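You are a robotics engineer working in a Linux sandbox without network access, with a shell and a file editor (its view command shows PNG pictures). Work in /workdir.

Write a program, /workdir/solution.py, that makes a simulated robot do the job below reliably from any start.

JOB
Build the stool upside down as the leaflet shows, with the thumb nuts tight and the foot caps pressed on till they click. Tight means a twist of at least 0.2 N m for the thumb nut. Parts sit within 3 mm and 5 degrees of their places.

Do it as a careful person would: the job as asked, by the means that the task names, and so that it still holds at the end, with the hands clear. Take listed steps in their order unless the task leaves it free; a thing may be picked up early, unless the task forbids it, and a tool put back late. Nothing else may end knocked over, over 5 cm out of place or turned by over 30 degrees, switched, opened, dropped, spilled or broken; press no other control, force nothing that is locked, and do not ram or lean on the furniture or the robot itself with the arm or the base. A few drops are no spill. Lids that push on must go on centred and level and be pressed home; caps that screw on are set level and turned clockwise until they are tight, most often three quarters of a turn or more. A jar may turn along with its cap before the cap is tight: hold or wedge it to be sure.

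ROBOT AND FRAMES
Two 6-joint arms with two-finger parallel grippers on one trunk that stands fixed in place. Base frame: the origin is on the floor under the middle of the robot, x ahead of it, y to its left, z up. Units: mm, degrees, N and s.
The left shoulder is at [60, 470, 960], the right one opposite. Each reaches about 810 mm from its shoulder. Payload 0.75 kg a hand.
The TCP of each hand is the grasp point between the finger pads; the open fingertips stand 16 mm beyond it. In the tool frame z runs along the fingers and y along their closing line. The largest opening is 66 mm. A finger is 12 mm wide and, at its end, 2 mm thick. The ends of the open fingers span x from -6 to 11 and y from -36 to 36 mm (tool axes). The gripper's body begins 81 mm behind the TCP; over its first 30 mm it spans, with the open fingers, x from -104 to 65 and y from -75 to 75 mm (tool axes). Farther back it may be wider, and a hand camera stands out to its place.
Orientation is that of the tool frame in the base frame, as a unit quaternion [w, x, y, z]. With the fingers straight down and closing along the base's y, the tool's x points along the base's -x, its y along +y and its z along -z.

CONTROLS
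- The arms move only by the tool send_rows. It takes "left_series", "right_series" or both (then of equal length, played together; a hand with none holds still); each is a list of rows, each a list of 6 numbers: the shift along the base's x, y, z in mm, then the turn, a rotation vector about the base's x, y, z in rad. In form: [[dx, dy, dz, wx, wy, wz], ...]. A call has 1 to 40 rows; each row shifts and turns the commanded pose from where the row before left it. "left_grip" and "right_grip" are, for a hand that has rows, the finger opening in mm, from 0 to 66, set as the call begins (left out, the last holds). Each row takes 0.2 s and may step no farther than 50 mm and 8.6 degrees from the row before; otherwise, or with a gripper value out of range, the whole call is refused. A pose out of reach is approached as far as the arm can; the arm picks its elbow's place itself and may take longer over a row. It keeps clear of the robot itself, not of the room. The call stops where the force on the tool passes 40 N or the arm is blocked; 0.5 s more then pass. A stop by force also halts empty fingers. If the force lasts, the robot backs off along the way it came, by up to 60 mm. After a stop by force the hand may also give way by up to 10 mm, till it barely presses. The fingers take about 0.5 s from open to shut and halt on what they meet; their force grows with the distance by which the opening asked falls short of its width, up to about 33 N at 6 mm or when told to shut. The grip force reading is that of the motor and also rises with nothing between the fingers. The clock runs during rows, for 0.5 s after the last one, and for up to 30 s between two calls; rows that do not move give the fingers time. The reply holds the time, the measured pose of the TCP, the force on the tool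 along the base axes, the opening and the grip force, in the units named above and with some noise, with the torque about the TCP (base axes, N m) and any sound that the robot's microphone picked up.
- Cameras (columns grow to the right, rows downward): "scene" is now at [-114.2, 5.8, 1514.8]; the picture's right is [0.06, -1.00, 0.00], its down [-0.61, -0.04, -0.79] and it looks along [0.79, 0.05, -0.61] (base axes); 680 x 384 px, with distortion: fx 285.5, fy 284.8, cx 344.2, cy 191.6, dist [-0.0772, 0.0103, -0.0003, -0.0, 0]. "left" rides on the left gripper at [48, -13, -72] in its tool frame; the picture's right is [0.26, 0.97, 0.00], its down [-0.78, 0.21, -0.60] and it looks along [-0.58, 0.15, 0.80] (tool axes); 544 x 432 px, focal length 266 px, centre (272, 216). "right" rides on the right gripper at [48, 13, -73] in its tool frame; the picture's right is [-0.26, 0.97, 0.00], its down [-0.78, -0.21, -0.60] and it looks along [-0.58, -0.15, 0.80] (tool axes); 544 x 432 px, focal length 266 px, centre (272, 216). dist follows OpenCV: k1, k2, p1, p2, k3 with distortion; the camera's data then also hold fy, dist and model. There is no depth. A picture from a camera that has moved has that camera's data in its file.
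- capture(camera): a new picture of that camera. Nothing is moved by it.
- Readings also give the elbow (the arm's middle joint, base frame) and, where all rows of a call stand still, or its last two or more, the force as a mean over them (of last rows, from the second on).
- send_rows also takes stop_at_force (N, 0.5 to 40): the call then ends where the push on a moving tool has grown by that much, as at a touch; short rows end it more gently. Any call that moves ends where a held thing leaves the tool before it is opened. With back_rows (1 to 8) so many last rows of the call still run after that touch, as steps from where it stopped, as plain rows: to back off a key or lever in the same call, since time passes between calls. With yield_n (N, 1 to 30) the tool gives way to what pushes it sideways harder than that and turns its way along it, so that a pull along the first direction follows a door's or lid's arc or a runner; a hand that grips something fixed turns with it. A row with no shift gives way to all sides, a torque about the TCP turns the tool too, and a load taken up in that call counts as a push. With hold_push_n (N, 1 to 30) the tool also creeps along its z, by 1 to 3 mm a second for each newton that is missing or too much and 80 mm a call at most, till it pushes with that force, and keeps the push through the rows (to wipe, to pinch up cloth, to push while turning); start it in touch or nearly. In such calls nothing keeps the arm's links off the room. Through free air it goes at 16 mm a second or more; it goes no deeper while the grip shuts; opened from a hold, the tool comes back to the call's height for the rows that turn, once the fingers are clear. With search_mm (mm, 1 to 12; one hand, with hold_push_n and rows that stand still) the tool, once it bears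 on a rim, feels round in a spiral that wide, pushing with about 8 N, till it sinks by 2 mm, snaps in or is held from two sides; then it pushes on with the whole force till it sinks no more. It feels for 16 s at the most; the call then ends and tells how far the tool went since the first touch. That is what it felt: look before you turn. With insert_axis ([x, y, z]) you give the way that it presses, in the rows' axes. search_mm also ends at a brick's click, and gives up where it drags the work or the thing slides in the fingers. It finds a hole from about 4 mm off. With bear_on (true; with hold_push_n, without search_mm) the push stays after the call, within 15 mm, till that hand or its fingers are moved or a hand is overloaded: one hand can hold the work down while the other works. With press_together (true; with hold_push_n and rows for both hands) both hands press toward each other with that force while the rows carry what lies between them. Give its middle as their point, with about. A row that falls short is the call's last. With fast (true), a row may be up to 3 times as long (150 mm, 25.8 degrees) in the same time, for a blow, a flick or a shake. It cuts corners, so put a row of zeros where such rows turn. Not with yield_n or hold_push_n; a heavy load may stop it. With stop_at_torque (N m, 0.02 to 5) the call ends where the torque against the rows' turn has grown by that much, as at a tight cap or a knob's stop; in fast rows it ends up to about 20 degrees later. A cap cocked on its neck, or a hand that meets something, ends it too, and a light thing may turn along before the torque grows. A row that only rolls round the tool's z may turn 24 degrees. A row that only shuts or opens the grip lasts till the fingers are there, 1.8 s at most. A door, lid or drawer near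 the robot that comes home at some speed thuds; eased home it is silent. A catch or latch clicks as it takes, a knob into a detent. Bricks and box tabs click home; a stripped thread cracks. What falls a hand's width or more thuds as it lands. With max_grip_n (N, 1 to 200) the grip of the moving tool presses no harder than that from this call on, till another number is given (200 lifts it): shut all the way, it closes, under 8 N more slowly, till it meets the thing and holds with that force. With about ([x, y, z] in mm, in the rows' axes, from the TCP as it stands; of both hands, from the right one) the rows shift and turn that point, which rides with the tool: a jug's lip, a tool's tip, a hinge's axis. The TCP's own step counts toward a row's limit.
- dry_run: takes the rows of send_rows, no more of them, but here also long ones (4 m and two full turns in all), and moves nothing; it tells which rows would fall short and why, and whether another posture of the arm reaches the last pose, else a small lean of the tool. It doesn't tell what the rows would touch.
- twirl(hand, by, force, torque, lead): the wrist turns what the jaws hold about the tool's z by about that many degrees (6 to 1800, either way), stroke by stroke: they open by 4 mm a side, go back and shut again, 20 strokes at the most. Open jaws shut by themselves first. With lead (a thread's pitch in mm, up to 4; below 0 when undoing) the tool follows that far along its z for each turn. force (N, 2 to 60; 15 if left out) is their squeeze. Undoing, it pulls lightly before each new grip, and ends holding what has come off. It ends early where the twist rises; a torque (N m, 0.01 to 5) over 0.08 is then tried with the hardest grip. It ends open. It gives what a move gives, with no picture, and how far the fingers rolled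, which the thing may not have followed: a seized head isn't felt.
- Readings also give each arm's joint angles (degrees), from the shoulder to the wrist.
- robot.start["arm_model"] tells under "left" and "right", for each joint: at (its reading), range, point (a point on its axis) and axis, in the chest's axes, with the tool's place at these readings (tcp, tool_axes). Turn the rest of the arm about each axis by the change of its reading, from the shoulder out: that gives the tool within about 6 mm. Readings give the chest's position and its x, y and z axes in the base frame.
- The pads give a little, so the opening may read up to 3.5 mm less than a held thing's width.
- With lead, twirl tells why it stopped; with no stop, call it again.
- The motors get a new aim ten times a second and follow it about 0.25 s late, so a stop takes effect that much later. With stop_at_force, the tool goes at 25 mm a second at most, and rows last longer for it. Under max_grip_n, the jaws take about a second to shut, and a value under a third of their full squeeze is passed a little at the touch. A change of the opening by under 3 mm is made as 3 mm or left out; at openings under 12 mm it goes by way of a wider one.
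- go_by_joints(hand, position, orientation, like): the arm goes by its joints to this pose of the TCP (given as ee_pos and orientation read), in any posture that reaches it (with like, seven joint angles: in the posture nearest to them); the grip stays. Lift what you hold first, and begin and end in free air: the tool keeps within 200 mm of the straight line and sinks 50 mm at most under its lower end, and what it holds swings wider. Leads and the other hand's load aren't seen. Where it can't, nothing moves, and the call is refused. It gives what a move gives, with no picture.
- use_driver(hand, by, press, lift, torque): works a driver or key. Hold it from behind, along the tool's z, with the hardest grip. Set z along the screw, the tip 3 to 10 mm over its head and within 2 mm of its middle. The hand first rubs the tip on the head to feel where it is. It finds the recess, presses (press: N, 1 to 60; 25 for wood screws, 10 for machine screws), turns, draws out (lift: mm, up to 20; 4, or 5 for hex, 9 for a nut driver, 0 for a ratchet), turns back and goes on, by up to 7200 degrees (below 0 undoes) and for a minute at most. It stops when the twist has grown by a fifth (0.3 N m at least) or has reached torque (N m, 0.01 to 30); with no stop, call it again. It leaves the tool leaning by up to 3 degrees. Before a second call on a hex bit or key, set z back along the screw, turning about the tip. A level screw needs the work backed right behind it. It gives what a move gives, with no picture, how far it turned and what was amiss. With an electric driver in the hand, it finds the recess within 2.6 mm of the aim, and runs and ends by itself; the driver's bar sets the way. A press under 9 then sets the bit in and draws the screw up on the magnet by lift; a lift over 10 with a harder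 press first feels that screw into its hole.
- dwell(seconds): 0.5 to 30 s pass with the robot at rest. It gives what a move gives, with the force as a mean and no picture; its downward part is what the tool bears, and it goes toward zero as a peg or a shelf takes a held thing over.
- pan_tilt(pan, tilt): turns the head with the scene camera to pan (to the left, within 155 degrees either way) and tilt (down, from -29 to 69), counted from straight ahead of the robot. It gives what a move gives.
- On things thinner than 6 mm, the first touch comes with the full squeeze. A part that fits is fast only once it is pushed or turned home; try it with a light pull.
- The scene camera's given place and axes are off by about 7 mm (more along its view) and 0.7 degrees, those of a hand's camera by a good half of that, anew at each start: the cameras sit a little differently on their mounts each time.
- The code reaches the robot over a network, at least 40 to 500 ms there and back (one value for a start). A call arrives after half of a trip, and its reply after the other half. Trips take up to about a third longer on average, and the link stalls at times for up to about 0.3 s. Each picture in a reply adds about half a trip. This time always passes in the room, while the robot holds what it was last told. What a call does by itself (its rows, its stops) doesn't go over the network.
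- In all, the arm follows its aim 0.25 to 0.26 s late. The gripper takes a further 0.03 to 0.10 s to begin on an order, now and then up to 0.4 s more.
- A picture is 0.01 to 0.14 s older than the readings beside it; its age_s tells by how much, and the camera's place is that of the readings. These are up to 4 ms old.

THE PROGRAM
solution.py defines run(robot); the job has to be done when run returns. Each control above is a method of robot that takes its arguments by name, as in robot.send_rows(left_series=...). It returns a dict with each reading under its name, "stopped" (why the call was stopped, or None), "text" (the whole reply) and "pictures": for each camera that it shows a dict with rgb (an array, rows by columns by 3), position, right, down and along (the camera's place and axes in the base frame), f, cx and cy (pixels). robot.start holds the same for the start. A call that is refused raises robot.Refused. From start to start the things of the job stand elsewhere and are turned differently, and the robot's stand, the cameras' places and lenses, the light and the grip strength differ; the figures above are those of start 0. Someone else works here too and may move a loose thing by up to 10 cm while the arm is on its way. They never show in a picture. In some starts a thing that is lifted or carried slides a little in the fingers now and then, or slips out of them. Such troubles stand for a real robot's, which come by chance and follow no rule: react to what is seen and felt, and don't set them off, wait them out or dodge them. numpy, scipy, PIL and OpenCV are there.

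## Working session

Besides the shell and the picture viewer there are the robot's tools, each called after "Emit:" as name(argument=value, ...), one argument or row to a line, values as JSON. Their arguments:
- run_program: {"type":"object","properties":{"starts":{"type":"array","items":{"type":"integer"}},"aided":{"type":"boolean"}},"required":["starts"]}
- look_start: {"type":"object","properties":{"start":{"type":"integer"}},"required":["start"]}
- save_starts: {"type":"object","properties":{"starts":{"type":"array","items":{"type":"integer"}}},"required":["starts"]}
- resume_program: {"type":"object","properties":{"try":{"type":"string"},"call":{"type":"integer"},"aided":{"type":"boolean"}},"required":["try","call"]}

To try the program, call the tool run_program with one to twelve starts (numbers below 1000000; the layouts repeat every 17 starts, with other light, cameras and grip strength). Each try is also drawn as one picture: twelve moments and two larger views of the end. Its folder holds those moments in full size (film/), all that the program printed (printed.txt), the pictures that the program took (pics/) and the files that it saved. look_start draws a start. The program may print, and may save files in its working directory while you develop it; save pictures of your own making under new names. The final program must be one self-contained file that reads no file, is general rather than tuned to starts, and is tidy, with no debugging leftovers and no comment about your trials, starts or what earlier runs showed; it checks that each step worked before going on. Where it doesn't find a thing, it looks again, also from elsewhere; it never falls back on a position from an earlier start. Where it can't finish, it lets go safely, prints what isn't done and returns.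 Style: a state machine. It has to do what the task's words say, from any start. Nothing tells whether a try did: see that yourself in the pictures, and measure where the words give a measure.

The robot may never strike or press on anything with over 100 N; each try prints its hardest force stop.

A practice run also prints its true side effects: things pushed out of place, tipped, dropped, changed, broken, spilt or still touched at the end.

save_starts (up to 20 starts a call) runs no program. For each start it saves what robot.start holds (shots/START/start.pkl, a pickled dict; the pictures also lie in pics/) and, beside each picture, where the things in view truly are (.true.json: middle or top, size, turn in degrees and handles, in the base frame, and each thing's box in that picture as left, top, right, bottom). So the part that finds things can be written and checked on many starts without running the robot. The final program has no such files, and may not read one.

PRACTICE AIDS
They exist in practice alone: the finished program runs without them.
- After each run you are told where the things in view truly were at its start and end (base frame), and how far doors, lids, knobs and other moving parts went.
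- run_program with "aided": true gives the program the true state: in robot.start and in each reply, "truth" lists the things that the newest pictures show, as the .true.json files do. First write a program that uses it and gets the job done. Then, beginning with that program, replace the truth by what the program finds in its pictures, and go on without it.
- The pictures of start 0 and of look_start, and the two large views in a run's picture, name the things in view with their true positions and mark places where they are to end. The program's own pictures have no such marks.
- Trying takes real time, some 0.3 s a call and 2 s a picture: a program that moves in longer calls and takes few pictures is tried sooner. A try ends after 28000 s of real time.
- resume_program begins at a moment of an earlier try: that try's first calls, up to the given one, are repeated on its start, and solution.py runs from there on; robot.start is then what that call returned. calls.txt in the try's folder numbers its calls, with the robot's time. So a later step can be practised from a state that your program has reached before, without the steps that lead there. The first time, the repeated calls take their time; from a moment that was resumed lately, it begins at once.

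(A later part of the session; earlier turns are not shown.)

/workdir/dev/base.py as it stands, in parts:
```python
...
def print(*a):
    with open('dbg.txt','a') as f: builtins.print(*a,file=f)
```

```bash
cd /workdir; cat src/e_parts.py src/h_world.py src/f_find.py
```

```text
# ---------------------------------------------------------------- the parts

SEAT_HALF, SEAT_TOP, STUD_TOP, STUD_AT, POST_AT = 150.0, 22.0, 42.0, 70.0, 125.0
POST_TOP, PLATE_TOP, STRAP_TOP, WASHER_TOP, NUT_TOP, CAP_TOP, CAP_DEPTH = 178.0, 3.0, 5.0, 2.0, 17.0, 24.0, 18.0
REST_TOP, PEG_TOP, PEGS = 14.0, 18.0, (-75, -25, 25, 75)
PLATE_HOLE = np.array([55.0, 55.0, 0.0])
CORNERS = np.array([(-1, -1), (1, -1), (1, 1), (-1, 1)])


class Kind:
    """A kind of thing: its shape, the boxes that it fills, and points inside and outside by which it is spotted."""

    def __init__(self, name, period, boxes, shape=(), paint=None, inside=(), outside=()):
        self.name, self.period, self.shape, self.paint = name, period, shape, paint
        self.boxes = np.array(boxes, float).reshape(-1, 3, 2)
        self.inside, self.outside = (np.vstack(p) if p else None for p in (inside, outside))
        self.corners = np.vstack([grid(*box) for box in self.boxes])
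        self.middle = (self.corners.min(0) + self.corners.max(0)) / 2
        self.radius = np.linalg.norm((self.corners - self.middle)[:, :2], axis=1).max()
        self.least_support = 0.2 if paint == "black" else 0.3


def seat_kind():
    levels = [(2, 0), (0, 2), (0, SEAT_TOP - 2), (2, SEAT_TOP)]
    shape = [Solid([(rounded_square(SEAT_HALF - inset, 12 - inset), z) for inset, z in levels], "wood")]
    boxes = [(-SEAT_HALF, SEAT_HALF, -SEAT_HALF, SEAT_HALF, 0, SEAT_TOP)]
    for x, y in CORNERS * STUD_AT:
        shape.append(turned([(3, SEAT_TOP), (3, STUD_TOP - 0.8), (2.2, STUD_TOP)], "steel", (x, y), 16))
        boxes.append((x - 3, x + 3, y - 3, y + 3, SEAT_TOP, STUD_TOP))
    for corner, place in itertools.product(CORNERS, ((125, 49), (49, 125))):
        shape.append(turned([(2, SEAT_TOP), (2, 29), (0.8, 31)], "steel", corner * place, 8))
    return Kind("seat", 90, boxes, shape, "wood", [along(rounded_square(142, 12), SEAT_TOP, 40), along(circle(50), SEAT_TOP, 8)],
                [along(rounded_square(165, 20), 11, 40)])


def leg_kind():
    plate = np.array([[8, 8], [82, 8], [82, 66], [66, 82], [8, 82]], float)
    shape = [prism(rounded_square(8, 1.2, 2), 0, POST_TOP, "gold"),
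             prism(oblong(8, 88, -7.8, 7.8), 0, 15.8, "gold"), prism(oblong(-7.8, 7.8, 8, 88), 0, 15.8, "gold"),
             prism(plate, 0, PLATE_TOP, "gold"), Hole(PLATE_HOLE + PLATE_TOP * Z, 3.4, "gold"),
             Hole((76, 0, 16), 2.3, "gold"), Hole((0, 76, 16), 2.3, "gold")]
    boxes = [(-8, 8, -8, 8, 0, POST_TOP), (8, 88, -8, 8, 0, 16), (-8, 8, 8, 88, 0, 16), (8, 82, 8, 82, 0, PLATE_TOP)]
    inside = [grid([0], [0], range(30, 171, 10)), along(oblong(0, 73, 0, 73), 6, 20), along(circle(18, (38, 38)), 6, 4)]
    outside = [along(oblong(-22, 98, -22, 98), 6, 28), grid((-15, 15), (-15, 15), (90, 130, 170))]
    return Kind("leg", 360, boxes, shape, "gold", inside, outside)


SEAT, LEG = seat_kind(), leg_kind()
STRAP = Kind("strap", 180, (-85, 85, -12, 12, 0, STRAP_TOP),
             [prism(oblong(-85, 85, -12, 12), 0, STRAP_TOP, "black", False),
              *(Hole((x, 0, STRAP_TOP), 4.4, "black") for x in (-STUD_AT, STUD_AT))],
             "black", [along(oblong(-80, 80, -7, 7), 4, 30)], [along(oblong(-93, 93, -20, 20), 4, 40)])
WASHER = Kind("washer", 0, (-9, 9, -9, 9, 0, WASHER_TOP),
              [turned([(10, 0), (10, WASHER_TOP)], "steel"), Hole((0, 0, WASHER_TOP), 3.5, "steel")],
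              "steel", [along(circle(7), 2, 12)], [along(circle(14), 2, 16)])
NUT = Kind("nut", 0, (-12, 12, -12, 12, 0, NUT_TOP),
           [turned([(13, 7), (13, NUT_TOP - 1), (12, NUT_TOP)], "black"), turned([(7, 0), (7, 7)], "black"),
            Hole((0, 0, NUT_TOP), 3.4, "black")],
           "black", [along(circle(9), 12, 12), along(circle(4), 12, 4)], [along(circle(23), 12, 20)])
CAP = Kind("cap", 90, (-11, 11, -11, 11, 0, CAP_TOP),
           [Solid([(oblong(-half, half, -half, half), z) for half, z in ((11, 0), (11, CAP_TOP - 2), (9.5, CAP_TOP))], "black", True)],
           "black", [NUT.inside], [NUT.outside])
RACK = Kind("washer board", 180, [(-100, 100, -18, 18, 0, 6), *((x - 4, x + 4, -4, 4, 0, 21) for x in PEGS)],
            [prism(oblong(-100, 100, -18, 18), 0, 6, "wood", False)],
            "wood", [along(oblong(-95, 95, -12, 12), 6, 30)], [along(oblong(-110, 110, -28, 28), 6, 40)])
REST = Kind("strap rest", 180, [(x - 7, x + 7, -30, 30, 0, REST_TOP) for x in (-46, 46)])
LEAFLET = Kind("leaflet", 360, [(15 * k, 130 - 15 * k, -212, 212, 100 * k, 100 * k + 100) for k in range(3)], (), "steel",
               [grid([3], np.linspace(-200, 200, 21), [8]), grid([10], (-204, -198, 198, 204), [30])],
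               [grid([-12], np.linspace(-200, 200, 21), [0]), grid([10], (-232, -222, 222, 232), [30])])


# ---------------------------------------------------------------- the things on the table

STOCK = {SEAT: 1, RACK: 1, LEG: 4, STRAP: 2, NUT: 4, CAP: 4, WASHER: 4}
WORK_AREA = np.array([215.0, 950, -720, 720])
RESTING, ASKEW = spread((5, 5, 0.15), 0.1, 4), spread((5, 5, 4), 5, 5)


def overlap(area, centre, reach):
    return np.clip(np.repeat(centre[:2], 2) + reach * np.array([-1, 1, -1, 1]), np.repeat(area[::2], 2), np.repeat(area[1::2], 2))


class World:
    """Keeps track of the things from picture to picture."""

    def __init__(self):
        self.belief = Belief()
        self.table = Thing(Pose(None, (0, 0, TABLE_Z)))
        self.belief.add(self.table, spread((0, 0, 3), 0))
        self.things, self.outline, self.grain = [], None, 0.0

    @property
    def seat(self):
        return next(iter(self.of(SEAT)), None)

    def of(self, kind):
        return [t for t in self.things if t.kind is kind]

    def short_of(self):
        return [kind for kind, count in STOCK.items() if len(self.of(kind)) < count]

    def add(self, kind, place, sigmas):
        thing = Thing(place, None, kind)
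        self.belief.add(thing, np.zeros(6))
        self.things.append(thing)
        self.lay(thing, place, sigmas)
        return thing

    def lay(self, thing, place, sigmas):
        bearer = self.seat if thing.kind is not SEAT and self.over_seat(place(thing.kind.middle)) else self.table
        self.belief.hand_over(thing, bearer, bearer.place.inv * place, sigmas)

    def forget(self, thing):
        self.things = [t for t in self.things if t is not thing and t.bearer is not thing]

    def over_seat(self, point):
        return self.seat is not None and abs(self.seat.place.inv(point)[:2]).max() < SEAT_HALF

    def inside_table(self, point):
        return cv2.pointPolygonTest(self.outline, tuple(point[:2].tolist()), True)

    def lies_flat(self, thing):
        """Whether it lies on a surface, not on a peg."""
        return thing.bearer is not self.table or thing.pose.t[2] < PEG_TOP / 2

    def ground(self, kind, point):
        """How high above the table a thing of this kind lies at this point."""
        if kind is not SEAT and self.over_seat(point):
            return SEAT_TOP
        if kind is WASHER and any(np.all(abs(t.place.inv(point)[:2]) < (100, 18)) for t in self.of(RACK)):
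            return PEG_TOP
        if kind is STRAP and (len(self.of(REST)) < 2 or any(np.linalg.norm((t.place.t - point)[:2]) < 35 for t in self.of(REST))):
            return REST_TOP
        return 0.0

    def in_view(self, picture, thing):
        """The share of the thing that nothing hides."""
        points = thing.place(thing.kind.inside)
        shown = picture.shows(picture.project(points))
        for other in self.things:
            if other is not thing:
                for part in other.shape[:4]:
                    if isinstance(part, Solid):
                        shown &= ~part.hides(other.place.inv(points), other.place.inv(picture.pose.t))
        return shown.mean()

    def study(self, picture, camera, reach):
        """Learns from a picture where the things within reach are, and which have gone or come. Returns their support."""
        near = [t for t in self.things if t.shape and np.linalg.norm(t.place.t - picture.pose.t) < reach + 150 * (t.kind is SEAT)]
        near = [t for t in near if picture.shows(picture.project(t.place(t.kind.inside)), -40).any()]
        self._take_bearings(picture, camera, near)
        support = self.belief.fit(picture, camera, near, near)
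        sure = any(s >= t.kind.least_support for t, s in support.items()) or self._doubt(camera) < 1.0
        if sure:
            anew = [t for t in near if t.loose and self._review(picture, t, support.get(t))]
            anew += self._discover(picture, reach)
            support.update(self.belief.fit(picture, camera, anew, near + anew))
        if support.get(self.seat, 0) > SEAT.least_support and not any(t.bearer is self.seat for t in self.of(LEG)):
            self.grain += grain(picture, self.seat.place)
        return support

    def find_in_hand(self, picture, arm, play, support):
        """Looks for a held thing where it may have slid or swung in the fingers. Returns its support."""
        thing, dice = arm.held, np.random.default_rng(0)
        axes = np.array([thing.pose.r[:, 2], unit(np.cross(Y, thing.pose.r[:, 2])), Y])
        low, high = np.array([(-play[0], -play[1], -5, -25), (4, play[1], 5, 25)])
        tries = dice.uniform(low, high, (3000, 4))
        for reach in (9, 6, 4, 2.5):
            swings = Pose(turn(np.radians(tries[:, 2:] @ axes[1:])), GRIP) * Pose(None, -GRIP)
            places = arm.place * swings * thing.pose.shifted(tries[:, :2] @ axes[:2])
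            best = np.argsort(-contrast(picture, thing.kind, thing.place if reach > 6 else place, places, reach))[:int(8 * reach)]
            place = places[best[0]]
            tries = dice.normal(tries[dice.choice(best, 1500)], reach * (high - low) / 200)
        place, better, _ = fit_alone(picture, thing.kind, place, spread(3, 3))
        dbg("  in hand", "%.2f -> %.2f" % (support, better), D((arm.place.inv * place).minus(thing.pose)))  #DBG
        if better < max(support + 0.15, 0.53):
            return support
        self.belief.hand_over(thing, arm, arm.place.inv * place, spread(1.5, 1.5), GRIP)
        return self.belief.fit(picture, arm.camera, [thing], [thing]).get(thing, 0.0)

    def _doubt(self, camera):
        """By how many degrees the camera may be turned from where it is thought to look."""
        rates = camera.rates(camera.place.t, len(self.belief.cov))[3:]
        return math.degrees(np.sqrt(np.trace(rates @ self.belief.cov @ rates.T)))

    def _take_bearings(self, picture, camera, things):
        doubt, marks = self._doubt(camera), [t for t in things if t.kind in (SEAT, LEG, STRAP, RACK) and t.loose]
        if doubt > 1.8 and marks:
            found, likely = coarse_turn(picture, marks, min(2.2 * doubt, 14))
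            dbg("  bearings", "%.1f" % doubt, np.degrees(found), likely)  #DBG
            if likely:
                self.belief.observe(camera.rates(camera.place.t, len(self.belief.cov))[3:], found, np.radians([1.0] * 3))
                picture.pose = camera.place

    def _review(self, picture, thing, support):
        """Looks for a thing that the picture does not bear out. Tells whether it was found elsewhere."""
        if thing not in self.things or self.in_view(picture, thing) < (0.25 if thing.kind is SEAT else 0.6):
            return False
        others = [t for t in self.things if t is not thing and t.bearer is not thing and t.kind not in (SEAT, RACK, REST)]
        claim(picture, others)
        suits = likeness(picture, thing.kind, thing.place) / picture.shows(picture.project(thing.place(thing.kind.inside))).mean()
        support = support or 0.0
        fair = support >= thing.kind.least_support and (suits > 0.3 or thing.kind is SEAT)
        if fair and (support > 0.5 or thing.kind is SEAT):
            return self._sort_again(picture, thing, others)
        area = overlap(WORK_AREA, thing.place.t, 25 if fair else 130)
        for kind, place, sigmas, better in self._sightings(picture, thing.kind, area, others):
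            if better > (support + 0.12) * fair and (kind is thing.kind or np.linalg.norm(place.t - thing.place.t) < 12):
                turned_by = wrap(place.yaw - thing.place.yaw, kind.period) if kind.period else 0
                dbg("  found again", thing.kind.name, thing.place.t, "->", kind.name, place.t, "%.0f" % turned_by, support, "%.2f %.2f" % (suits, better))  #DBG
                thing.kind = kind
                self.lay(thing, Pose.flat(*place.t, thing.place.yaw + turned_by), sigmas)
                return True
        if suits < 0.25 and not fair and thing.kind is not SEAT:
            dbg("  gone", thing.kind.name, thing.place.t, support, "%.2f" % suits)  #DBG
            self.forget(thing)
        return False

    def _sort_again(self, picture, thing, others):
        """Tells nut from cap anew when this is the clearest view of it yet."""
        clarity = self._clarity(picture, thing.place)
        if thing.kind not in (NUT, CAP) or clarity < 1.1 * thing.clarity or self.in_view(picture, thing) < 1:
            return False
        thing.clarity = clarity
        kind, place, _ = self._nut_or_cap(picture, thing.place, others)
        if kind is thing.kind and (kind is NUT or abs(wrap(place.yaw - thing.place.yaw, 90)) < 8):
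            return False
        dbg("  sorted again", thing.kind.name, "->", kind.name, place.t)  #DBG
        thing.kind = kind
        self.lay(thing, place, RESTING)
        return True

    @staticmethod
    def _clarity(picture, place):
        sight = picture.pose.t - place.t
        return picture.f * sight[2] / (sight @ sight)

    @staticmethod
    def _nut_or_cap(picture, place, others):
        screens = [(t.shape, t.place) for t in others if np.linalg.norm(t.place.t - place.t) < 250]
        nut = fit_alone(picture, NUT, place, spread((5, 5, 0), 0), screens)
        caps = [fit_alone(picture, CAP, Pose.flat(*place.t, place.yaw + yaw), spread((5, 5, 0), 0, 15), screens) for yaw in (0, 30, 60)]
        cap = max(caps, key=lambda fit: fit[2])
        dbg("  nut/cap", place.t, "clar %.2f hole %.2f nut %.2f %.2f cap %.2f %.2f" % (World._clarity(picture, place), hole_depth(picture, nut[0]), *nut[1:], *cap[1:]))  #DBG
        return (NUT, *nut[:2]) if hole_depth(picture, nut[0]) + nut[2] - cap[2] > 0.08 else (CAP, *cap[:2])

    def _sightings(self, picture, kind, area, others):
        """Things of this kind that the picture shows in the area, besides the others: kind, place, spread and support."""
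        levels = {0.0, self.ground(kind, np.r_[area[::2], 0]), *(self.ground(kind, t.place.t) for t in self.things)}
        hits = [p for level in levels for p in spot(picture, kind, area, self.table.place.t[2] + level, 0.4 if kind is SEAT else 0.55)[:12]
                if self.ground(kind, p.t) == level and self.inside_table(p(kind.middle)) > 8]
        screens = [(t.shape, t.place) for t in others]
        for place in sorted(hits, key=lambda p: -likeness(picture, kind, p)):
            if likeness(picture, kind, place) < (0.4 if kind is SEAT else 0.55):
                continue
            sort = kind
            if kind in (NUT, CAP):
                sort, place, support = self._nut_or_cap(picture, place, others)
            else:
                starts = [place * Pose.flat(*kind.middle, yaw) * Pose(None, -kind.middle) for yaw in ((0, 90, 180, 270) if kind is LEG else (0,))]
                place, support, _ = max((fit_alone(picture, kind, p, spread((5, 5, 0), 0, 8), screens) for p in starts), key=lambda fit: fit[2])
            dbg("  sighting", sort.name, place.t, "sup %.2f like %.2f shine %.2f" % (support, likeness(picture, kind, place), shine(picture, kind, place)))  #DBG
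            if kind is SEAT or (support > 0.45 and self._shade_suits(picture, kind, place)):
                yield sort, place, ASKEW if kind is not SEAT and self.over_seat(place.t) else RESTING, support

    @staticmethod
    def _shade_suits(picture, kind, place):
        return {"black": shine(picture, kind, place) < -0.15, "steel": shine(picture, kind, place) > -0.2}.get(kind.paint, True)

    def _discover(self, picture, reach):
        """Adds the things that the picture shows and that are still wanting."""
        found, area = [], overlap(WORK_AREA, picture.pose.t, reach)
        for kind in dict.fromkeys(NUT if kind is CAP else kind for kind in self.short_of()):
            if kind in (WASHER, NUT) and picture.pose.t[2] > 1300:
                continue
            others = [t for t in self.things if t.kind not in (SEAT, RACK, REST)]
            claim(picture, others)
            for sort, place, sigmas, support in self._sightings(picture, kind, area, others):
                if np.linalg.norm(place.t - picture.pose.t) > reach:
                    continue
                thing = self.add(sort, place, sigmas)
                dbg("  new", sort.name, place.t, "%.0f" % place.yaw, "%.2f" % support)  #DBG
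                thing.clarity = self._clarity(picture, place)
                if sort is STRAP and len(self.of(REST)) < 2:
                    self.add(REST, place.shifted(-REST_TOP * Z), np.zeros(6))
                found.append(thing)
                others.append(thing)
                claim(picture, others)
                if kind is not NUT and kind not in self.short_of():
                    break
        return found

    def chart(self, picture):
        """Takes the table's outline and the leaflet's place from a picture of the whole table."""
        self.outline = table_outline(picture)
        for place in spot(picture, LEAFLET, (450, 1000, -500, 500), TABLE_Z, 0.7)[:1]:
            self.add(LEAFLET, place, np.zeros(6))


# ---------------------------------------------------------------- spotting things in a picture

def tint(picture, paint, points):
    """From 1 where the picture shows this paint at these points to -1 where it shows another; 0 where it can't tell."""
    pixels = picture.project(points)
    shade = read_at(picture.paint[paint], pixels) * (read_at(picture.claimed, pixels) == 0)
    return np.clip(3 * shade - 1, -1, 1) * picture.shows(pixels)


def claim(picture, things):
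    """Sets aside the pixels that these things account for."""
    picture.claimed[:] = 0
    for thing in things:
        for box in thing.kind.boxes:
            picture.cover(picture.claimed, thing.place(grid(*box)), 1)


def likeness(picture, kind, pose):
    """How well the colours in the picture suit a thing at this pose, up to 1."""
    return (tint(picture, kind.paint, pose(kind.inside)).mean(-1) - tint(picture, kind.paint, pose(kind.outside)).mean(-1)) / 2


def contrast(picture, kind, near, poses, reach):
    """For each of many poses near one, how well the colour changes across the thing's outline, within so many pixels."""
    points, normals = Edges(picture, kind.shape, near, 2, step=5.0).rim
    pixels = picture.project(poses(points))
    shade = cv2.GaussianBlur(picture.paint[kind.paint], (0, 0), reach / 2.5)
    inner, outer = (read_at(shade, pixels + side * reach * normals / 2) for side in (-1, 1))
    return np.sum((inner - outer) * picture.shows(pixels), -1)


def shine(picture, kind, pose):
    """How much lighter than its surroundings a thing at this pose is, as a logarithm."""
    inside, outside = (np.median(read_at(picture.grey, picture.project(pose(points)))) for points in (kind.inside, kind.outside))
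    return math.log(inside / outside)


def spot(picture, kind, area, level, least):
    """Likely poses of upright things of this kind in an area (x0, x1, y0, y1) at this height, the likeliest first."""
    probes = np.vstack([kind.inside, kind.outside])
    weights = np.r_[np.full(len(kind.inside), 0.5 / len(kind.inside)), np.full(len(kind.outside), -0.5 / len(kind.outside))]
    radius = np.linalg.norm(probes[:, :2], axis=1).max()
    step = float(np.clip(radius / 30, 2.5, 5))
    pad = int(radius / step) + 1
    xs, ys = (np.arange(low - pad * step, high + pad * step, step) for low, high in np.reshape(area, (2, 2)))
    floor = np.stack(np.meshgrid(xs, ys, [level], indexing="ij"), -1)[:, :, 0]
    layers = {z: tint(picture, kind.paint, floor + z * Z).astype(np.float32) for z in np.unique(probes[:, 2])}
    rows, columns = len(xs) - 2 * pad, len(ys) - 2 * pad
    yaws = np.arange(0, kind.period, math.degrees(2 * step / radius)) if radius > 40 else np.zeros(1)
    best, best_yaw = np.full((2, rows, columns), -1, np.float32)
    for yaw in yaws:
        places = np.round(probes @ about(2, yaw).T[:, :2] / step).astype(int) + pad
        total = np.zeros((rows, columns), np.float32)
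        for (i, j), z, weight in zip(places, probes[:, 2], weights.tolist()):
            total += weight * layers[z][i:i + rows, j:j + columns]
        best_yaw[total > best] = yaw
        best = np.maximum(best, total)
    found = []
    apart = 1.4 * np.min(np.ptp(kind.corners, axis=0)[:2]) / 2 + 4
    for i, j in sorted(np.argwhere((best == ndimage.maximum_filter(best, 5)) & (best > least)), key=lambda k: -best[tuple(k)]):
        pose = Pose.flat(*floor[i + pad, j + pad], best_yaw[i, j])
        if all(np.linalg.norm(pose.t - other.t) > apart for other in found):
            found.append(pose)
    return found


def fit_alone(picture, kind, pose, sigmas, screens=()):
    """Fits one shape to a picture whose camera is known. Returns its pose, its support, and how close the fit is."""
    start = pose
    prior = np.diag(1 / np.square(np.maximum(sigmas, 1e-6)))
    for reach in (5, 3, 2, 2):
        edges = Edges(picture, kind.shape, pose, reach, screens, 2.0)
        if edges.expected < 12 or len(edges.points) < 5:
            return pose, 0.0, 0.0
        for scale in (0.5, 0.3):
            normal, pull = edges.equations(picture, pose, reach * scale)
            pose = pose.nudged(-np.linalg.solve(normal + prior, pull + prior @ pose.minus(start)))
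    closeness = np.sum(np.sqrt(edges.weight) * np.exp(-(edges.misfit(picture, pose) / 0.6) ** 2)) / edges.expected
    return pose, edges.support(picture, pose), closeness


def hole_depth(picture, pose):
    """How much darker the middle of a nut's top is than the face around it."""
    ring, middle = (read_at(picture.paint["dark"], picture.project(pose(along(circle(r), NUT_TOP, 12)))) for r in (8, 1.2))
    return np.percentile(middle, 70) - np.percentile(ring, 75)


def coarse_turn(picture, things, reach):
    """The turn of the camera, of so many degrees at most, after which the colours suit these things best; and if they do."""
    best = np.zeros(3)
    for step in (reach / 5, reach / 20):
        turns = best + np.radians(step) * grid(*[range(-5, 6)] * 3)
        moved = Pose(turn(turns).swapaxes(-1, -2), picture.pose.t) * Pose(None, -picture.pose.t)
        score = sum(likeness(picture, t.kind, moved * t.place) * len(t.kind.inside) for t in things)
        best = turns[np.argmax(score - 150 * np.sum(turns ** 2, 1))]
    return best, score.max() > 30


def table_outline(picture):
    """The corners of the green table top."""
    green = ((picture.paint["green"] > 0.5) & ~picture.bluish & (picture.grey > 0.3 * picture.level)).astype(np.uint8)
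    _, labels, stats, _ = cv2.connectedComponentsWithStats(cv2.morphologyEx(green, cv2.MORPH_OPEN, np.ones((5, 5))))
    areas = stats[1:, cv2.CC_STAT_AREA]
    pixels = np.argwhere(np.isin(labels, 1 + np.flatnonzero(areas > 0.3 * areas.max())))[:, ::-1]
    hull = cv2.convexHull(pixels.astype(np.int32))[:, 0]
    return picture.on_level(hull, TABLE_Z)[:, :2].astype(np.float32)


def grain(picture, seat):
    """Above zero where the wood's grain runs along the seat's x, below where it runs along its y."""
    marks = np.arange(-120.0, 121, 3)
    pixels = picture.project(seat(grid(marks, marks, [SEAT_TOP]))).reshape(len(marks), -1, 2)
    shade = cv2.GaussianBlur(read_at(picture.paint["dark"], pixels), (0, 0), 0.8)
    shown = ndimage.binary_erosion(picture.shows(pixels), iterations=3)
    if shown.sum() < 1000:
        return 0.0
    along_x, along_y = (np.median(abs(slope[shown])) for slope in np.gradient(shade))
    return np.log(along_y / along_x) * shown.mean()
```

```bash
cd /workdir; cat src/k_plan.py
```

```text
# ---------------------------------------------------------------- choosing grasps and moves

class Handling:
    """How a kind of thing is gripped: at what height and width, how many ways round, and how far the hand may lean."""

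    def __init__(self, height, width, opening, turns, most_tilt, ease, entry=0.0, weight=0.0, centre=(0, 0, 0), standoff=45.0,
                 offsets=(0,), watched=(), play=(5, 5), most_slip=6.5):
        self.width, self.opening, self.ease, self.entry, self.standoff = width, opening, ease, entry, standoff
        self.weight, self.centre, self.play, self.most_slip = weight, centre, play, most_slip
        self.watched = np.reshape(watched, (-1, 3))
        self.yaws = np.arange(turns) * (360 // turns)
        self.tilts, self.offsets = grid(range(-most_tilt, most_tilt + 1, 5), offsets).T
        leaning = Pose(about(1, self.tilts) @ DOWN, self.offsets[:, None] * X + height * Z) * Pose(None, -GRIP)
        self.grasps = Pose(about(2, self.yaws)[:, None]) * leaning


HANDLING = {
    SEAT: Handling(0, 5.3, 24, 24, 40, 20),
    LEG: Handling(130, 16, 45, 4, 70, 30, entry=20, weight=6.5, centre=(22, 22, 30), standoff=75, play=(48, 4), most_slip=20,
                  watched=[(0, 0, 8), (40, 0, 16), (0, 40, 16), (85, 0, 16), (0, 85, 16), PLATE_HOLE]),
    STRAP: Handling(3, 23.5, 40, 2, 50, 22, entry=17, weight=1.5, offsets=(-28, -14, 0, 14, 28), play=(4, 24), most_slip=20,
                    watched=[(-70, 0, 5), (70, 0, 5)]),
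    WASHER: Handling(1, 18.6, 32, 24, 50, 18, entry=12),
    NUT: Handling(11, 25.1, 38, 24, 45, 18, entry=10),
    CAP: Handling(15, 21.3, 36, 4, 50, 22, entry=18)}
RELAY_COST, PINNED_COST, WORST_COST, NUT_REACH = 4.0, 2.0, 90.0, 655.0
STUDS = np.c_[CORNERS * STUD_AT, np.full(4, 33.0)]


class Move:
    """One arm takes a thing with this grasp and leaves it at the goal, through the air or sliding it over the table."""

    def __init__(self, cost, arm, thing, grasp, goal, turn=0):
        self.cost, self.arm, self.thing, self.grasp, self.goal, self.turn = cost, arm, thing, grasp, goal, turn
        self.slot, self.slides = None, False


class Ratings:
    """For each grasp at a place: its cost, the hand's roll, the shoulder's angle and the least angle to which it can lift from there."""

    def __init__(self, cost, roll, angle, least):
        self.cost, self.roll, self.angle, self.least = cost, roll, angle, least

    def then(self, later, kind, slides=False):
        """The cost of each way to take a thing here and leave it at the later place."""
        yaws = HANDLING[kind].yaws
        barred = np.where((yaws - yaws[:, None]) % (kind.period or 1), np.inf, 0)
        least, lifted = self.least[..., :, None, :], ~np.asarray(slides)[..., None, None, None]
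        costs = self.cost[..., :, None, :] + later.cost[..., None, :, :] + barred[..., None] + PINNED_COST * (lifted & (least > -np.inf))
        rolls = self.roll[..., :, None, :], later.roll[..., None, :, :]
        if kind is LEG:
            costs = costs + (rolls[0] * rolls[1] < 0) * beyond(HANDLING[LEG].tilts, 25, 8)
        unwinds = abs(rolls[1] - rolls[0]) > 150
        return np.where(np.where(lifted, later.angle[..., None, :, :] < least, unwinds), np.inf, costs)


def cheapest(options):
    return min(options, key=lambda option: option.cost)


def least_cost(ratings):
    """The cost of the best grasp of either arm."""
    return np.min([rating.cost.min((-2, -1)) for rating in ratings.values()], 0)


def footprint(kind, margin):
    """Points that cover the ground under a thing, and a margin round it."""
    low, high = kind.corners.min(0) - margin, kind.corners.max(0) + margin
    return grid(*(np.linspace(low[k], high[k], int((high - low)[k] / 10) + 2) for k in (0, 1)), [4])


def after_sliding(spots, costs):
    """The cost at each spot if the leg is first slid on from there, over free spots, to a better one."""
    pairs = spatial.cKDTree(np.c_[spots(LEG.middle)[:, :2], 55 * spots.r[:, :2, 0]]).query_pairs(43, output_type="ndarray")
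    costs = costs + RELAY_COST + 2
    for _, (here, there) in itertools.product(range(12), (pairs.T, pairs.T[::-1])):
        np.minimum.at(costs, here, costs[there] + 1.2)
    return costs


class Planner:
    """Rates grasps by posture and room, and puts moves together from them."""

    def __init__(self, world, arms, start):
        self.world, self.arms, self.shunned = world, arms, []
        self.handicaps = {(arm, kind): self._handicap(arm, kind, start["pictures"][arm.name]) for arm in arms for kind in HANDLING}

    @staticmethod
    def _handicap(arm, kind, data):
        """The cost of each grasp wherever the thing is: how near the hand comes to it, and how little the camera sees of it."""
        handling = HANDLING[kind]
        cost = 0.15 * (handling.offsets / 14) ** 2 + beyond(-handling.tilts, 10, 45) + np.zeros((len(handling.yaws), 1))
        if kind is LEG:
            beads = hand_beads(arm, handling.opening)
            cost += Room([(kind, Pose())]).crowding(handling.grasps(beads[:, :3]), beads[:, 3])
        if len(handling.watched):
            picture = Picture(data)
            arm.mask_fingers(picture, handling.width)
            cost += 2.5 * (1 - picture.shows(picture.project(arm.place(handling.grasps.inv(handling.watched)))).mean(-1))
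        return cost

    def ratings(self, arm, kind, place, room=None, flat=False):
        """The cost of each grasp on a thing at this place, or at each of these places."""
        handling = HANDLING[kind]
        tools = Pose(place.r[..., None, None, :, :], place.t[..., None, None, :]) * handling.grasps
        lean = 180 - tools.lean
        cost = self.handicaps[arm, kind] + (lean / handling.ease) ** 2 + (flat and kind is WASHER) * beyond(lean, 15, 5)
        for tool in self.shunned:
            cost = cost + 2.5 * (np.linalg.norm(tools.t - tool.t, axis=-1) < 15) * (np.linalg.norm(tools.r - tool.r, axis=(-2, -1)) < 0.5)
        rise = 4 + (kind is WASHER) * 5 * np.sin(np.radians(lean))[..., None]
        poses = tools.shifted(rise * Z), tools.shifted((handling.entry + 28) * Z), tools * Pose(None, -handling.standoff * Z)
        q = np.stack([solve_joints(arm.shoulder, pose) for pose in poses]) - arm.errors[OFFSETS] * (0, 0, 0, 1, 1, 1)
        cost = cost + (awkwardness(q) if room is None else room.rate(arm, q, hand_beads(arm, handling.opening))).max(0)
        pinned = Links(arm.shoulder, q[0]).burden(handling.weight, place(handling.centre)[..., None, None, :]) > arm.strength - 0.15
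        return Ratings(cost + 0.5 * pinned, q[0, ..., 5], q[:2, ..., 1].min(0), np.where(pinned, q[0, ..., 1] + 1.5, -np.inf))

    def _move(self, arm, thing, goal, first, second, slides=False):
        handling, costs = HANDLING[thing.kind], first.then(second, thing.kind, slides)
        i, j, style = np.unravel_index(np.argmin(costs), costs.shape)
        cost = min(costs[i, j, style], 1e3) + np.linalg.norm(goal.t - thing.place.t) / 400
        turned = handling.yaws[j] - handling.yaws[i]
        move = Move(cost, arm, thing, handling.grasps[i, style], goal * Pose(about(2, turned)), turned)
        move.slides = slides
        return move

    def _both(self, thing, place, flat=False):
        room = Room.of(self.world, thing)
        return {arm: self.ratings(arm, thing.kind, place, room, flat) for arm in self.arms}

    def _takes(self, thing, skew=0):
        return self._both(thing, thing.place * Pose(about(2, skew)), self.world.lies_flat(thing))

    def next_move(self, things, slots):
        """Shares the things out among the slots and returns the move to make first: into a slot, or to a spot on the way."""
        seat, takes = self.world.seat.place, [self._takes(thing) for thing in things]
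        goals = [seat * slot.pose for slot in slots]
        leaves = [[self._both(thing, goal) for goal in goals] for thing in things]
        direct, apart = {}, np.zeros((len(things), len(slots)))
        for (i, thing), (j, goal) in itertools.product(enumerate(things), enumerate(goals)):
            direct[i, j] = cheapest(self._move(arm, thing, goal, takes[i][arm], leaves[i][j][arm]) for arm in self.arms)
            direct[i, j].slot = slots[j]
            apart[i, j] = min(least_cost(takes[i]) + least_cost(leaves[i][j]), 40) + RELAY_COST
        ways = np.linalg.norm([[goal.t - thing.place.t for goal in goals] for thing in things], axis=2)
        costs = np.minimum(np.reshape([move.cost for move in direct.values()], apart.shape), apart + ways / 100)
        costs += (ways / 170) ** 2 * (things[0].kind is LEG)
        moves = []
        for i, j in sorted(zip(*optimize.linear_sum_assignment(costs)), key=lambda pair: costs[pair] - goals[pair[1]].t[0] / 100):
            dbg("  direct", things[i].kind.name, things[i].place.t, "->", goals[j].t, direct[i, j].arm.name, "%.1f" % direct[i, j].cost, "apart %.1f" % apart[i, j])  #DBG
            moves.append(direct[i, j])
            if direct[i, j].cost > apart[i, j] + 2:
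                moves.append(self.to_spot(things[i], leaves[i][j]))
            if cheapest(moves).cost < WORST_COST / 2:
                break
        return cheapest(moves)

    def _spots(self, thing, keep_out=None):
        """Free places on the table and the seat, with the thing turned in several ways."""
        world, kind, room = self.world, thing.kind, Room.of(self.world, thing)
        points = grid(range(250, 790, 30), range(-660, 661, 30), [world.table.place.t[2]])
        points = np.array([p for p in points if not world.over_seat(p) and world.inside_table(p) > 25 + kind.radius]).reshape(-1, 3)
        if keep_out is not None:
            points = points[[not keep_out(p, kind.radius + 10) for p in points]]
        elif kind is not LEG:
            marks = [mark for mark in range(-120, 121, 20) if abs(mark) + kind.radius < SEAT_HALF]
            points = np.vstack([points, world.seat.place(grid(marks, marks, [SEAT_TOP]))])
        yaws = world.seat.place.yaw + np.arange(0, kind.period or 1, 30)
        spots = Pose(np.tile(about(2, yaws), (len(points), 1, 1)), np.repeat(points, len(yaws), 0)) * Pose(None, -kind.middle * (1, 1, 0))
        return spots[room.gaps(spots(footprint(kind, 11))).min(1) > 3.5]

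    def _slideways(self, leg, spots):
        """Whether the leg can be slid straight to each of these spots without touching anything."""
        room, place, points = Room.of(self.world, leg), leg.place, footprint(LEG, 0)
        room.floor, turns = -np.inf, wrap(spots.yaw - place.yaw)
        free = (np.linalg.norm(spots.t - place.t, axis=1) < 230) & (abs(turns) < 50) & (leg.bearer is self.world.table)
        want = min(room.gaps(place(points)).min() - 1, 11)
        for share in np.linspace(0.1, 0.9, 9):
            way = Pose(about(2, place.yaw + share * turns[free]), place.t + share * (spots.t[free] - place.t))
            free[free] = room.gaps(way(points)).min(1, initial=100) > want
        return free

    def to_spot(self, thing, leaves=None, keep_out=None):
        """The move to the free spot from which the thing is best taken on."""
        kind, spots = thing.kind, self._spots(thing, keep_out)
        skew = min((0, -16, 16), key=lambda angle: least_cost(self._takes(thing, angle)) + abs(angle)) if kind is LEG else 0
        takes, slides = self._takes(thing, skew), self._slideways(thing, spots) if kind is LEG else np.zeros(len(spots.t), bool)

        def onward(there):
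            if leaves is None:
                return least_cost(there)
            return np.min([there[arm].then(leaves[arm], kind).min((-3, -2, -1)) for arm in self.arms], 0)

        there = {arm: self.ratings(arm, kind, spots, None, True) for arm in self.arms}
        roundabout = least_cost(there) + (least_cost(leaves) if leaves else 0) + 6 * RELAY_COST
        if kind is LEG:
            roundabout = np.minimum(roundabout, after_sliding(spots, onward(there)))
        rough = np.min([takes[arm].then(there[arm], kind, slides).min((-3, -2, -1)) for arm in self.arms], 0)
        rough += np.minimum(onward(there), roundabout) + np.linalg.norm(spots.t - thing.place.t, axis=1) / 400 + 1e3 * (~slides & bool(skew))
        best = Move(np.inf, None, thing, None, None)
        for k in np.argsort(rough)[:40]:
            if rough[k] + RELAY_COST + 0.5 > best.cost:
                break
            there = self._both(thing, spots[k], True)
            move = cheapest(self._move(arm, thing, spots[k], takes[arm], there[arm], slides[k]) for arm in self.arms)
            move.cost += min(onward(there), roundabout[k] + 2) + RELAY_COST
            move.grasp, move.goal = Pose(about(2, skew)) * move.grasp, move.goal * Pose(about(2, -skew))
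            best = cheapest([best, move])
        return best

    def put_away(self, arm):
        """The move that leaves what the arm holds on a free spot, if possible right below."""
        world, thing, room = self.world, arm.held, Room.of(self.world)
        spots, (x, y, _) = self._spots(thing), thing.place.t
        below = Pose.flat(x, y, world.table.place.t[2] + world.ground(thing.kind, thing.place.t), thing.place.yaw)
        if room.gaps(below(footprint(thing.kind, 0))).min() > 3.5 and world.inside_table(below(thing.kind.middle)) > thing.kind.radius:
            spots = Pose(np.vstack([spots.r, [below.r]]), np.vstack([spots.t, below.t]))
        q = solve_joints(arm.shoulder, spots.shifted(7 * Z) * thing.pose.inv)
        costs = room.rate(arm, q, hand_beads(arm, HANDLING[thing.kind].opening))
        costs += np.minimum(self.ratings(arm, thing.kind, spots, None, True).cost.min((-2, -1)), 20) / 2
        costs += np.linalg.norm(spots.t - below.t, axis=1) ** 0.5 + abs(wrap(spots.yaw - below.yaw)) / 30
        costs += 100 * (arm.pinned(arm.q) & (q[:, 1] < arm.q[1] + arm.errors[OFFSETS][1] - 1))
        return Move(costs.min(), arm, thing, thing.pose.inv, spots[np.argmin(costs)])

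    def shun(self, move, at_start):
        """Makes the grasp of a move that went wrong dearer, where the thing was taken or where it was to go."""
        if move and move.grasp and (at_start or move.goal):
            self.shunned.append((move.thing.place if at_start else move.goal) * move.grasp)

    def stud_reach(self, shifts):
        """How far the worst stud is from its nearer shoulder, after each of these shifts of the seat."""
        studs = self.world.seat.place(STUDS) + np.asarray(shifts)[..., None, :]
        return np.min([np.linalg.norm((studs - arm.shoulder)[..., :2], axis=-1) for arm in self.arms], 0).max(-1)

    def swept_gap(self, points, shifts):
        """How near the seat's rim comes to these points along each of these shifts."""
        ways = np.linspace(0.2, 1, 5)[:, None, None] * np.asarray(shifts)[..., None, None, :]
        return np.min(abs(self.world.seat.place.inv(points - ways)[..., :2]).max(-1), (-2, -1)) - SEAT_HALF

    def seat_shift(self):
        """The shift that brings all studs within reach, and the things that stand in its way."""
        world, shifts = self.world, grid(range(-200, 1, 10), range(-120, 121, 10), [0])
        front = world.seat.place(grid((-150, 150), (-150, 150), [0])) + shifts[:, None]
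        overhang = np.array([-min(world.inside_table(corner) for corner in corners) for corners in front])
        cost = np.linalg.norm(shifts, axis=1) / 40 + beyond(self.stud_reach(shifts), NUT_REACH - 10, 5)
        cost += beyond(overhang, 10, 20) + beyond(-front[..., 0].min(1), -255, 10)
        in_the_way = {}
        for thing in world.things:
            if thing.bearer is world.table and thing is not world.seat:
                beads = thing_beads(thing.kind, thing.place)
                beads = beads[beads[:, 2] - beads[:, 3] < world.table.place.t[2] + SEAT_TOP + 5]
                gap = self.swept_gap(beads[:, :3], shifts) - beads[:, 3].max()
                want = min(16, self.swept_gap(beads[:, :3], np.zeros(3)) - beads[:, 3].max() - 2)
                if thing.kind in (LEG, NUT, CAP):
                    in_the_way[thing] = gap < want
                    cost += 1.5 * (gap < want)
                else:
                    cost += beyond(-gap, -want, 3)
        best = np.argmin(cost)
        return shifts[best], [thing for thing, hit in in_the_way.items() if hit[best]]

    def pinch(self, point):
        """The arm and the grasp with which the fingertips best reach this point, all in the seat's frame."""
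        seat, options = self.world.seat, []
        for arm in self.arms:
            costs = self.ratings(arm, SEAT, seat.place * Pose(None, point), Room.of(self.world)).cost
            grasp = Pose(None, point) * HANDLING[SEAT].grasps[np.unravel_index(np.argmin(costs), costs.shape)]
            options.append(Move(costs.min(), arm, seat, grasp, None))
        return cheapest(options)

    def strokes(self, nut):
        """The arm, the tool's pose in mid stroke and the stroke's angle with which the nut is best turned."""
        tilts, bearings = np.vstack([(0, 0), grid((5, 10, 14, 18, 21), range(0, 360, 20))]).T
        leans = about(2, bearings) @ about(1, tilts) @ about(2, -bearings) @ DOWN
        rolled = Pose(leans[:, None] @ about(2, np.arange(0, 360, 10)), nut.place((0, 0, 11))) * Pose(None, -GRIP * Z)
        room, best = Room.of(self.world, nut), (np.inf, None, None, 0)
        for arm in self.arms:
            beads = hand_beads(arm, HANDLING[NUT].opening)
            low, high, back = (room.rate(arm, solve_joints(arm.shoulder, pose) - arm.errors[OFFSETS] * (0, 0, 0, 1, 1, 1), beads)
                               for pose in (rolled.shifted(-5 * Z), rolled, rolled * Pose(None, -45 * Z)))
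            for count in (5, 7, 9, 11, 13):
                angle = 10 * (count - 1)
                costs = np.maximum(ndimage.maximum_filter1d(np.minimum(np.maximum(low, high), 1e3), count, 1, mode="wrap"), back)
                costs += (tilts[:, None] / 14) ** 2 + 250 / angle
                index = np.unravel_index(np.argmin(costs), costs.shape)
                best = min(best, (costs[index], arm, rolled[index], angle), key=lambda option: option[0])
        dbg("  strokes", "%.1f" % best[0], best[1].name, "tilt %.0f" % (180 - best[2].lean), best[3])  #DBG
        return best[1:]

    def view(self, point, shunned=()):
        """An arm and a pose of its tool from which its camera sees this point, away from the places that are shunned."""
        yaws, tilts, ranges = grid(range(0, 360, 30), range(-45, 46, 15), (170, 240, 320)).T
        ahead = ranges[:, None] * (-0.24, 0, 0.97) + (48, 0, -72)
        tools = Pose(about(2, yaws) @ about(1, tilts) @ DOWN, point) * Pose(None, -ahead)
        eyes, room = tools((48, 0, -72)), Room.of(self.world)
        sight_lines = point + unit(eyes - point)[:, None] * np.arange(30, 260, 8)[:, None]
        cost = ranges / 100 + beyond(-unit(eyes - point)[:, 2], -0.9, 0.15) + 6 * (room.gaps(sight_lines).min(1) < 5)
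        cost += sum(4.0 * (np.linalg.norm(eyes - eye, axis=1) < 90) for eye in shunned)
        options = []
        for arm in self.arms:
            costs = cost + room.rate(arm, solve_joints(arm.shoulder, tools), hand_beads(arm, 66) + (0, 0, 0, 12)) + 1.5 * arm.parked
            options.append(Move(costs.min(), arm, None, None, tools[np.argmin(costs)]))
        return cheapest(options)
```

```bash
cd /workdir; cat dev/lg.sh; dev/lg.sh 027_start2 715 750 170 | cut -c1-200 | grep -v "^ *[0-9]* *[0-9.]* *follow" | head -90
```

```text
#!/bin/bash
# lg.sh RUN_startS from to [width]
awk -v a=$2 -v b=$3 '$1>=a && $1<=b' /workdir/runs/$1/dbg.txt | sed -E 's/ +/ /g; s/([0-9]\.[0-9])[0-9]+/\1/g; s/\[ /[/g; s/ \]/]/g; s/-0\.0?([] ])/0\1/g; s/ 0\.0?([] ])/ 0\1/g' | grep -v "nut/cap\|sighting" | cut -c1-${4:-150}
 716 1109.3 === CHOOSE cpu 98 22:51:47
 716 1109.3 direct nut [530.1 -364.9 740.1] -> [527.7 -44.5 772.1] right 3.3 apart 5.3
 716 1109.3 === PICK cpu 99 22:51:48
 716 1109.3 PICK nut [530.1 -364.9 740.1] right cost 3.3 tilt 20 to [527.7 -44.5 772.1] slot
 716 1109.3 route r to [550.0 -376.5 805.5] q [7. 47. 68. 12. 82. 33.] length 611 least gap 14.5
 718 1114.6 look r [0. 0.1 0.1 0 0 0] wash 0 nut 0.6
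 720 1116.5 look r [-0.2 0 0.1 0 0 0] wash 0 nut 0.4
 722 1118.2 look r [-0.1 -0.4 0.3 0 0 0] wash 0 nut 0.4
 723 1119.8 gripped nut 24.8 24.0 [0 -0.5 -0.8 0.1 0 0.1]
 725 1121.6 in hand 0.4 -> 0.6 [-1.6 -2.1 5.2 4.4 0.4 1.7]
 725 1121.6 look r [0. 0 0. 0 0. 0] wash 0 nut 0.6 | held 0.6 [-2.5 -2.3 5.1 4.9 -1.4 2.0]
 725 1121.6 === FIT cpu 100 22:51:57
 725 1121.6 route r to [520.7 -48.2 836.0] q [48. 48. 61. -14. 53. -156.] length 648 least gap 19.5
 728 1132.3 in hand 0.4 -> 0.5 [-1.6 0.1 -2.7 0.6 -10.8 0.1]
 728 1132.3 look r [-0.3 -0.3 -0.4 0.2 0 0.0] seat 0.5 leg 0.6 leg 0.6 leg 0.6 stra 0.5 nut 0.4 | held 0.4 [-0.2 0 -1.0 0.2 -0.9 0.1]
 730 1134.1 in hand 0.5 -> 0.5 [-2.2 1.2 -1.4 -4.0 -10.2 -1.1]
 730 1134.1 look r [0.1 0.1 0 0.1 0 0.] seat 0.6 leg 0.7 leg 0.6 leg 0.8 stra 0.3 nut 0.5 | held 0.5 [0.0 0.1 -0.4 -0.1 -0.7 0]
 731 1134.1 in hand 0.4 -> 0.5 [-0.3 -0.4 -4.5 3.9 -10.9 1.6]
 731 1134.1 look r [0.0 0 0 0.0 0 0.] seat 0.6 leg 0.7 leg 0.6 leg 0.7 stra 0.3 nut 0.4 | held 0.4 [0.0 0.1 -0.4 -0.2 -0.7 0]
 731 1134.1 feel [-0.4 -0.9 6.4 -1.2 1.4 -0.3] pent [-0.6 -0.5 -1.3]
 732 1135.9 nudge [0.4 0.9 -2.1 0 0. 0] by [3.9 0.6 0.2] exp [0.6 0.8 -2.1 -0.1 0 0.2] got [0.0 -0.8 -3.9 -0.1 0.2 0.1]
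 732 1135.9 feel [-0.4 -1.8 2.5 -1.4 1.6 -0.2] pent [0.5 0.3 0.4]
 733 1136.9 nudge [0.4 1.8 -0.6 0 0. 0] by [-1.3 3.5 -0.6] exp [0.3 1.7 -0.6 0 0 0] got [0.5 1.2 -1.5 -0.1 0 0]
 733 1136.9 feel [0.1 -0.5 1.0 -1.5 1.7 -0.2] pent [0.3 0.8 1.2]
 734 1137.8 nudge [-0.1 0.5 -5.0 0 0. 0] by [0.5 1.2 -4.4] exp [-0.1 0.5 -4.8 -0.1 0.1 0] got [0.3 0.8 -4.4 -0.1 0.1 0]
 734 1137.8 feel [0.4 0.2 -3.3 -1.7 1.8 -0.2] pent [0.3 1.3 1.1]
 735 1137.8 in hand 0.4 -> 0.5 [2.7 1.0 -2.3 -1.7 4.6 -0.8]
 735 1137.8 look r [-0.1 0 0 0 0.0 0] seat 0.6 leg 0.7 leg 0.6 leg 0.7 stra 0.2 nut 0.4 | held 0.4 [0.1 0.1 -0.3 -0.2 -0.2 0]
 735 1137.8 entered [0.2 0.9 6.2] 2.8
 735 1137.8 lower [0.2 0.9 0.2 -2.0 1.8 -0.2] pent [0. 0 0.] F [-3.2 -3.6 1.]
 738 1142.2 === CHECK cpu 101 22:52:15
 739 1142.2 look r [0 -0.7 -0.3 0 0.0 0] seat 0.6 leg 0.5 leg 0.6 leg 0.6 leg 0.6 stra 0.4 stra 0.6 wash 0.4 nut 0.3 nut 0.7 cap 0.6
 739 1142.2 CHECK nut 0.3 [-0.4 0 4.8 0.2 -0.7 0.1]
 739 1142.2 route r to [491.2 -107.0 921.0] q [38. 25. 88. 16. 41. 148.] length 578 least gap 6.5
 742 1154.9 look r [-0.4 -0.1 -0.6 0 0.0 0] seat 0.6 wash 0 leg 0.6 leg 0.5 leg 0.7 leg 0.6 stra 0.5 stra 0.8 nut 0.2 wash 0.6 nut 0.5 nut 0.5 cap 0.6
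 742 1154.9 CHECK again nut 0.2 [-1. 0 3.8 0 -1.2 0.1]
 742 1154.9 route r to [475.8 -44.5 928.8] q [51. 44. 49. -12. 78. 53.] length 250 least gap 50.2
 744 1160.6 look r [0.6 0.1 -0.3 0 -0.1 0.3] seat 0.3 wash 0.7 leg 0.6 leg 0.5 stra 0.5 wash 0.8 nut 0.2
 744 1160.6 CHECK again nut 0.2 [-1.4 -0.2 0.6 -0.5 -1.8 0.2]
 744 1160.6 UPSET CHECK Upset('the nut does not sit right')
 744 1160.6 === REGROUP cpu 104 22:52:28
 748 1165.3 look r [0.2 0.1 -0.3 0 0 0.1] seat 0.4 wash 0.6 leg 0.6 leg 0.5 stra 0.5 wash 0.8 wash 0.7
 748 1165.3 === CHOOSE cpu 104 22:52:31
 748 1165.3 === SEARCH cpu 104 22:52:31
 748 1165.3 route r to [300. -600. 1060.] q [-30. -20. 110. 0 90. -10.] length 707 least gap 62.0
 750 1170.0 overlook seat 0.7 wash 0.6 leg 0.6 leg 0.6 leg 0.7 leg 0.7 stra 0.4 stra 0.4 cap 0.5 cap 0.5 wash 0.7 cap 0.5 nut 0.4 wash 0.7 wash 0.7 nut 0.5 nut 0.4 cap 0.
 750 1170.0 route l to [499.9 0.7 838.8] q [-46. 46. 66. -12. 39. -158.] length 782 least gap 33.3
```

```bash
cd /workdir; cat dev/ov.py | head -40; python3 dev/ov.py 3 027_start2:722 027_start2:725 027_start2:728 027_start2:731 027_start2:735 027_start2:739; python3 -c "
from PIL import Image; print(Image.open('/tmp/m.png').size)"
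```

```text
# ov.py cols RUN:CALL ... : montage of overlays -> /tmp/m.png
import sys
from PIL import Image
cols=int(sys.argv[1]); ims=[]
for a in sys.argv[2:]:
    r,k=a.split(':')[:2]; im=Image.open(f'/workdir/runs/{r}/looks/{int(k):04d}.jpg')
    if len(a.split(':'))>2:
        x,y,h=map(int,a.split(':')[2].split(',')); im=im.crop((2*x-2*h,2*y-2*h,2*x+2*h,2*y+2*h))
    ims.append(im.rotate(180))
w,h=ims[0].size; m=Image.new('RGB',(cols*w,-(-len(ims)//cols)*h))
for i,im in enumerate(ims): m.paste(im,((i%cols)*w,(i//cols)*h))
m.thumbnail((1400,1400)); m.save('/tmp/m.png')
(1400, 741)
```

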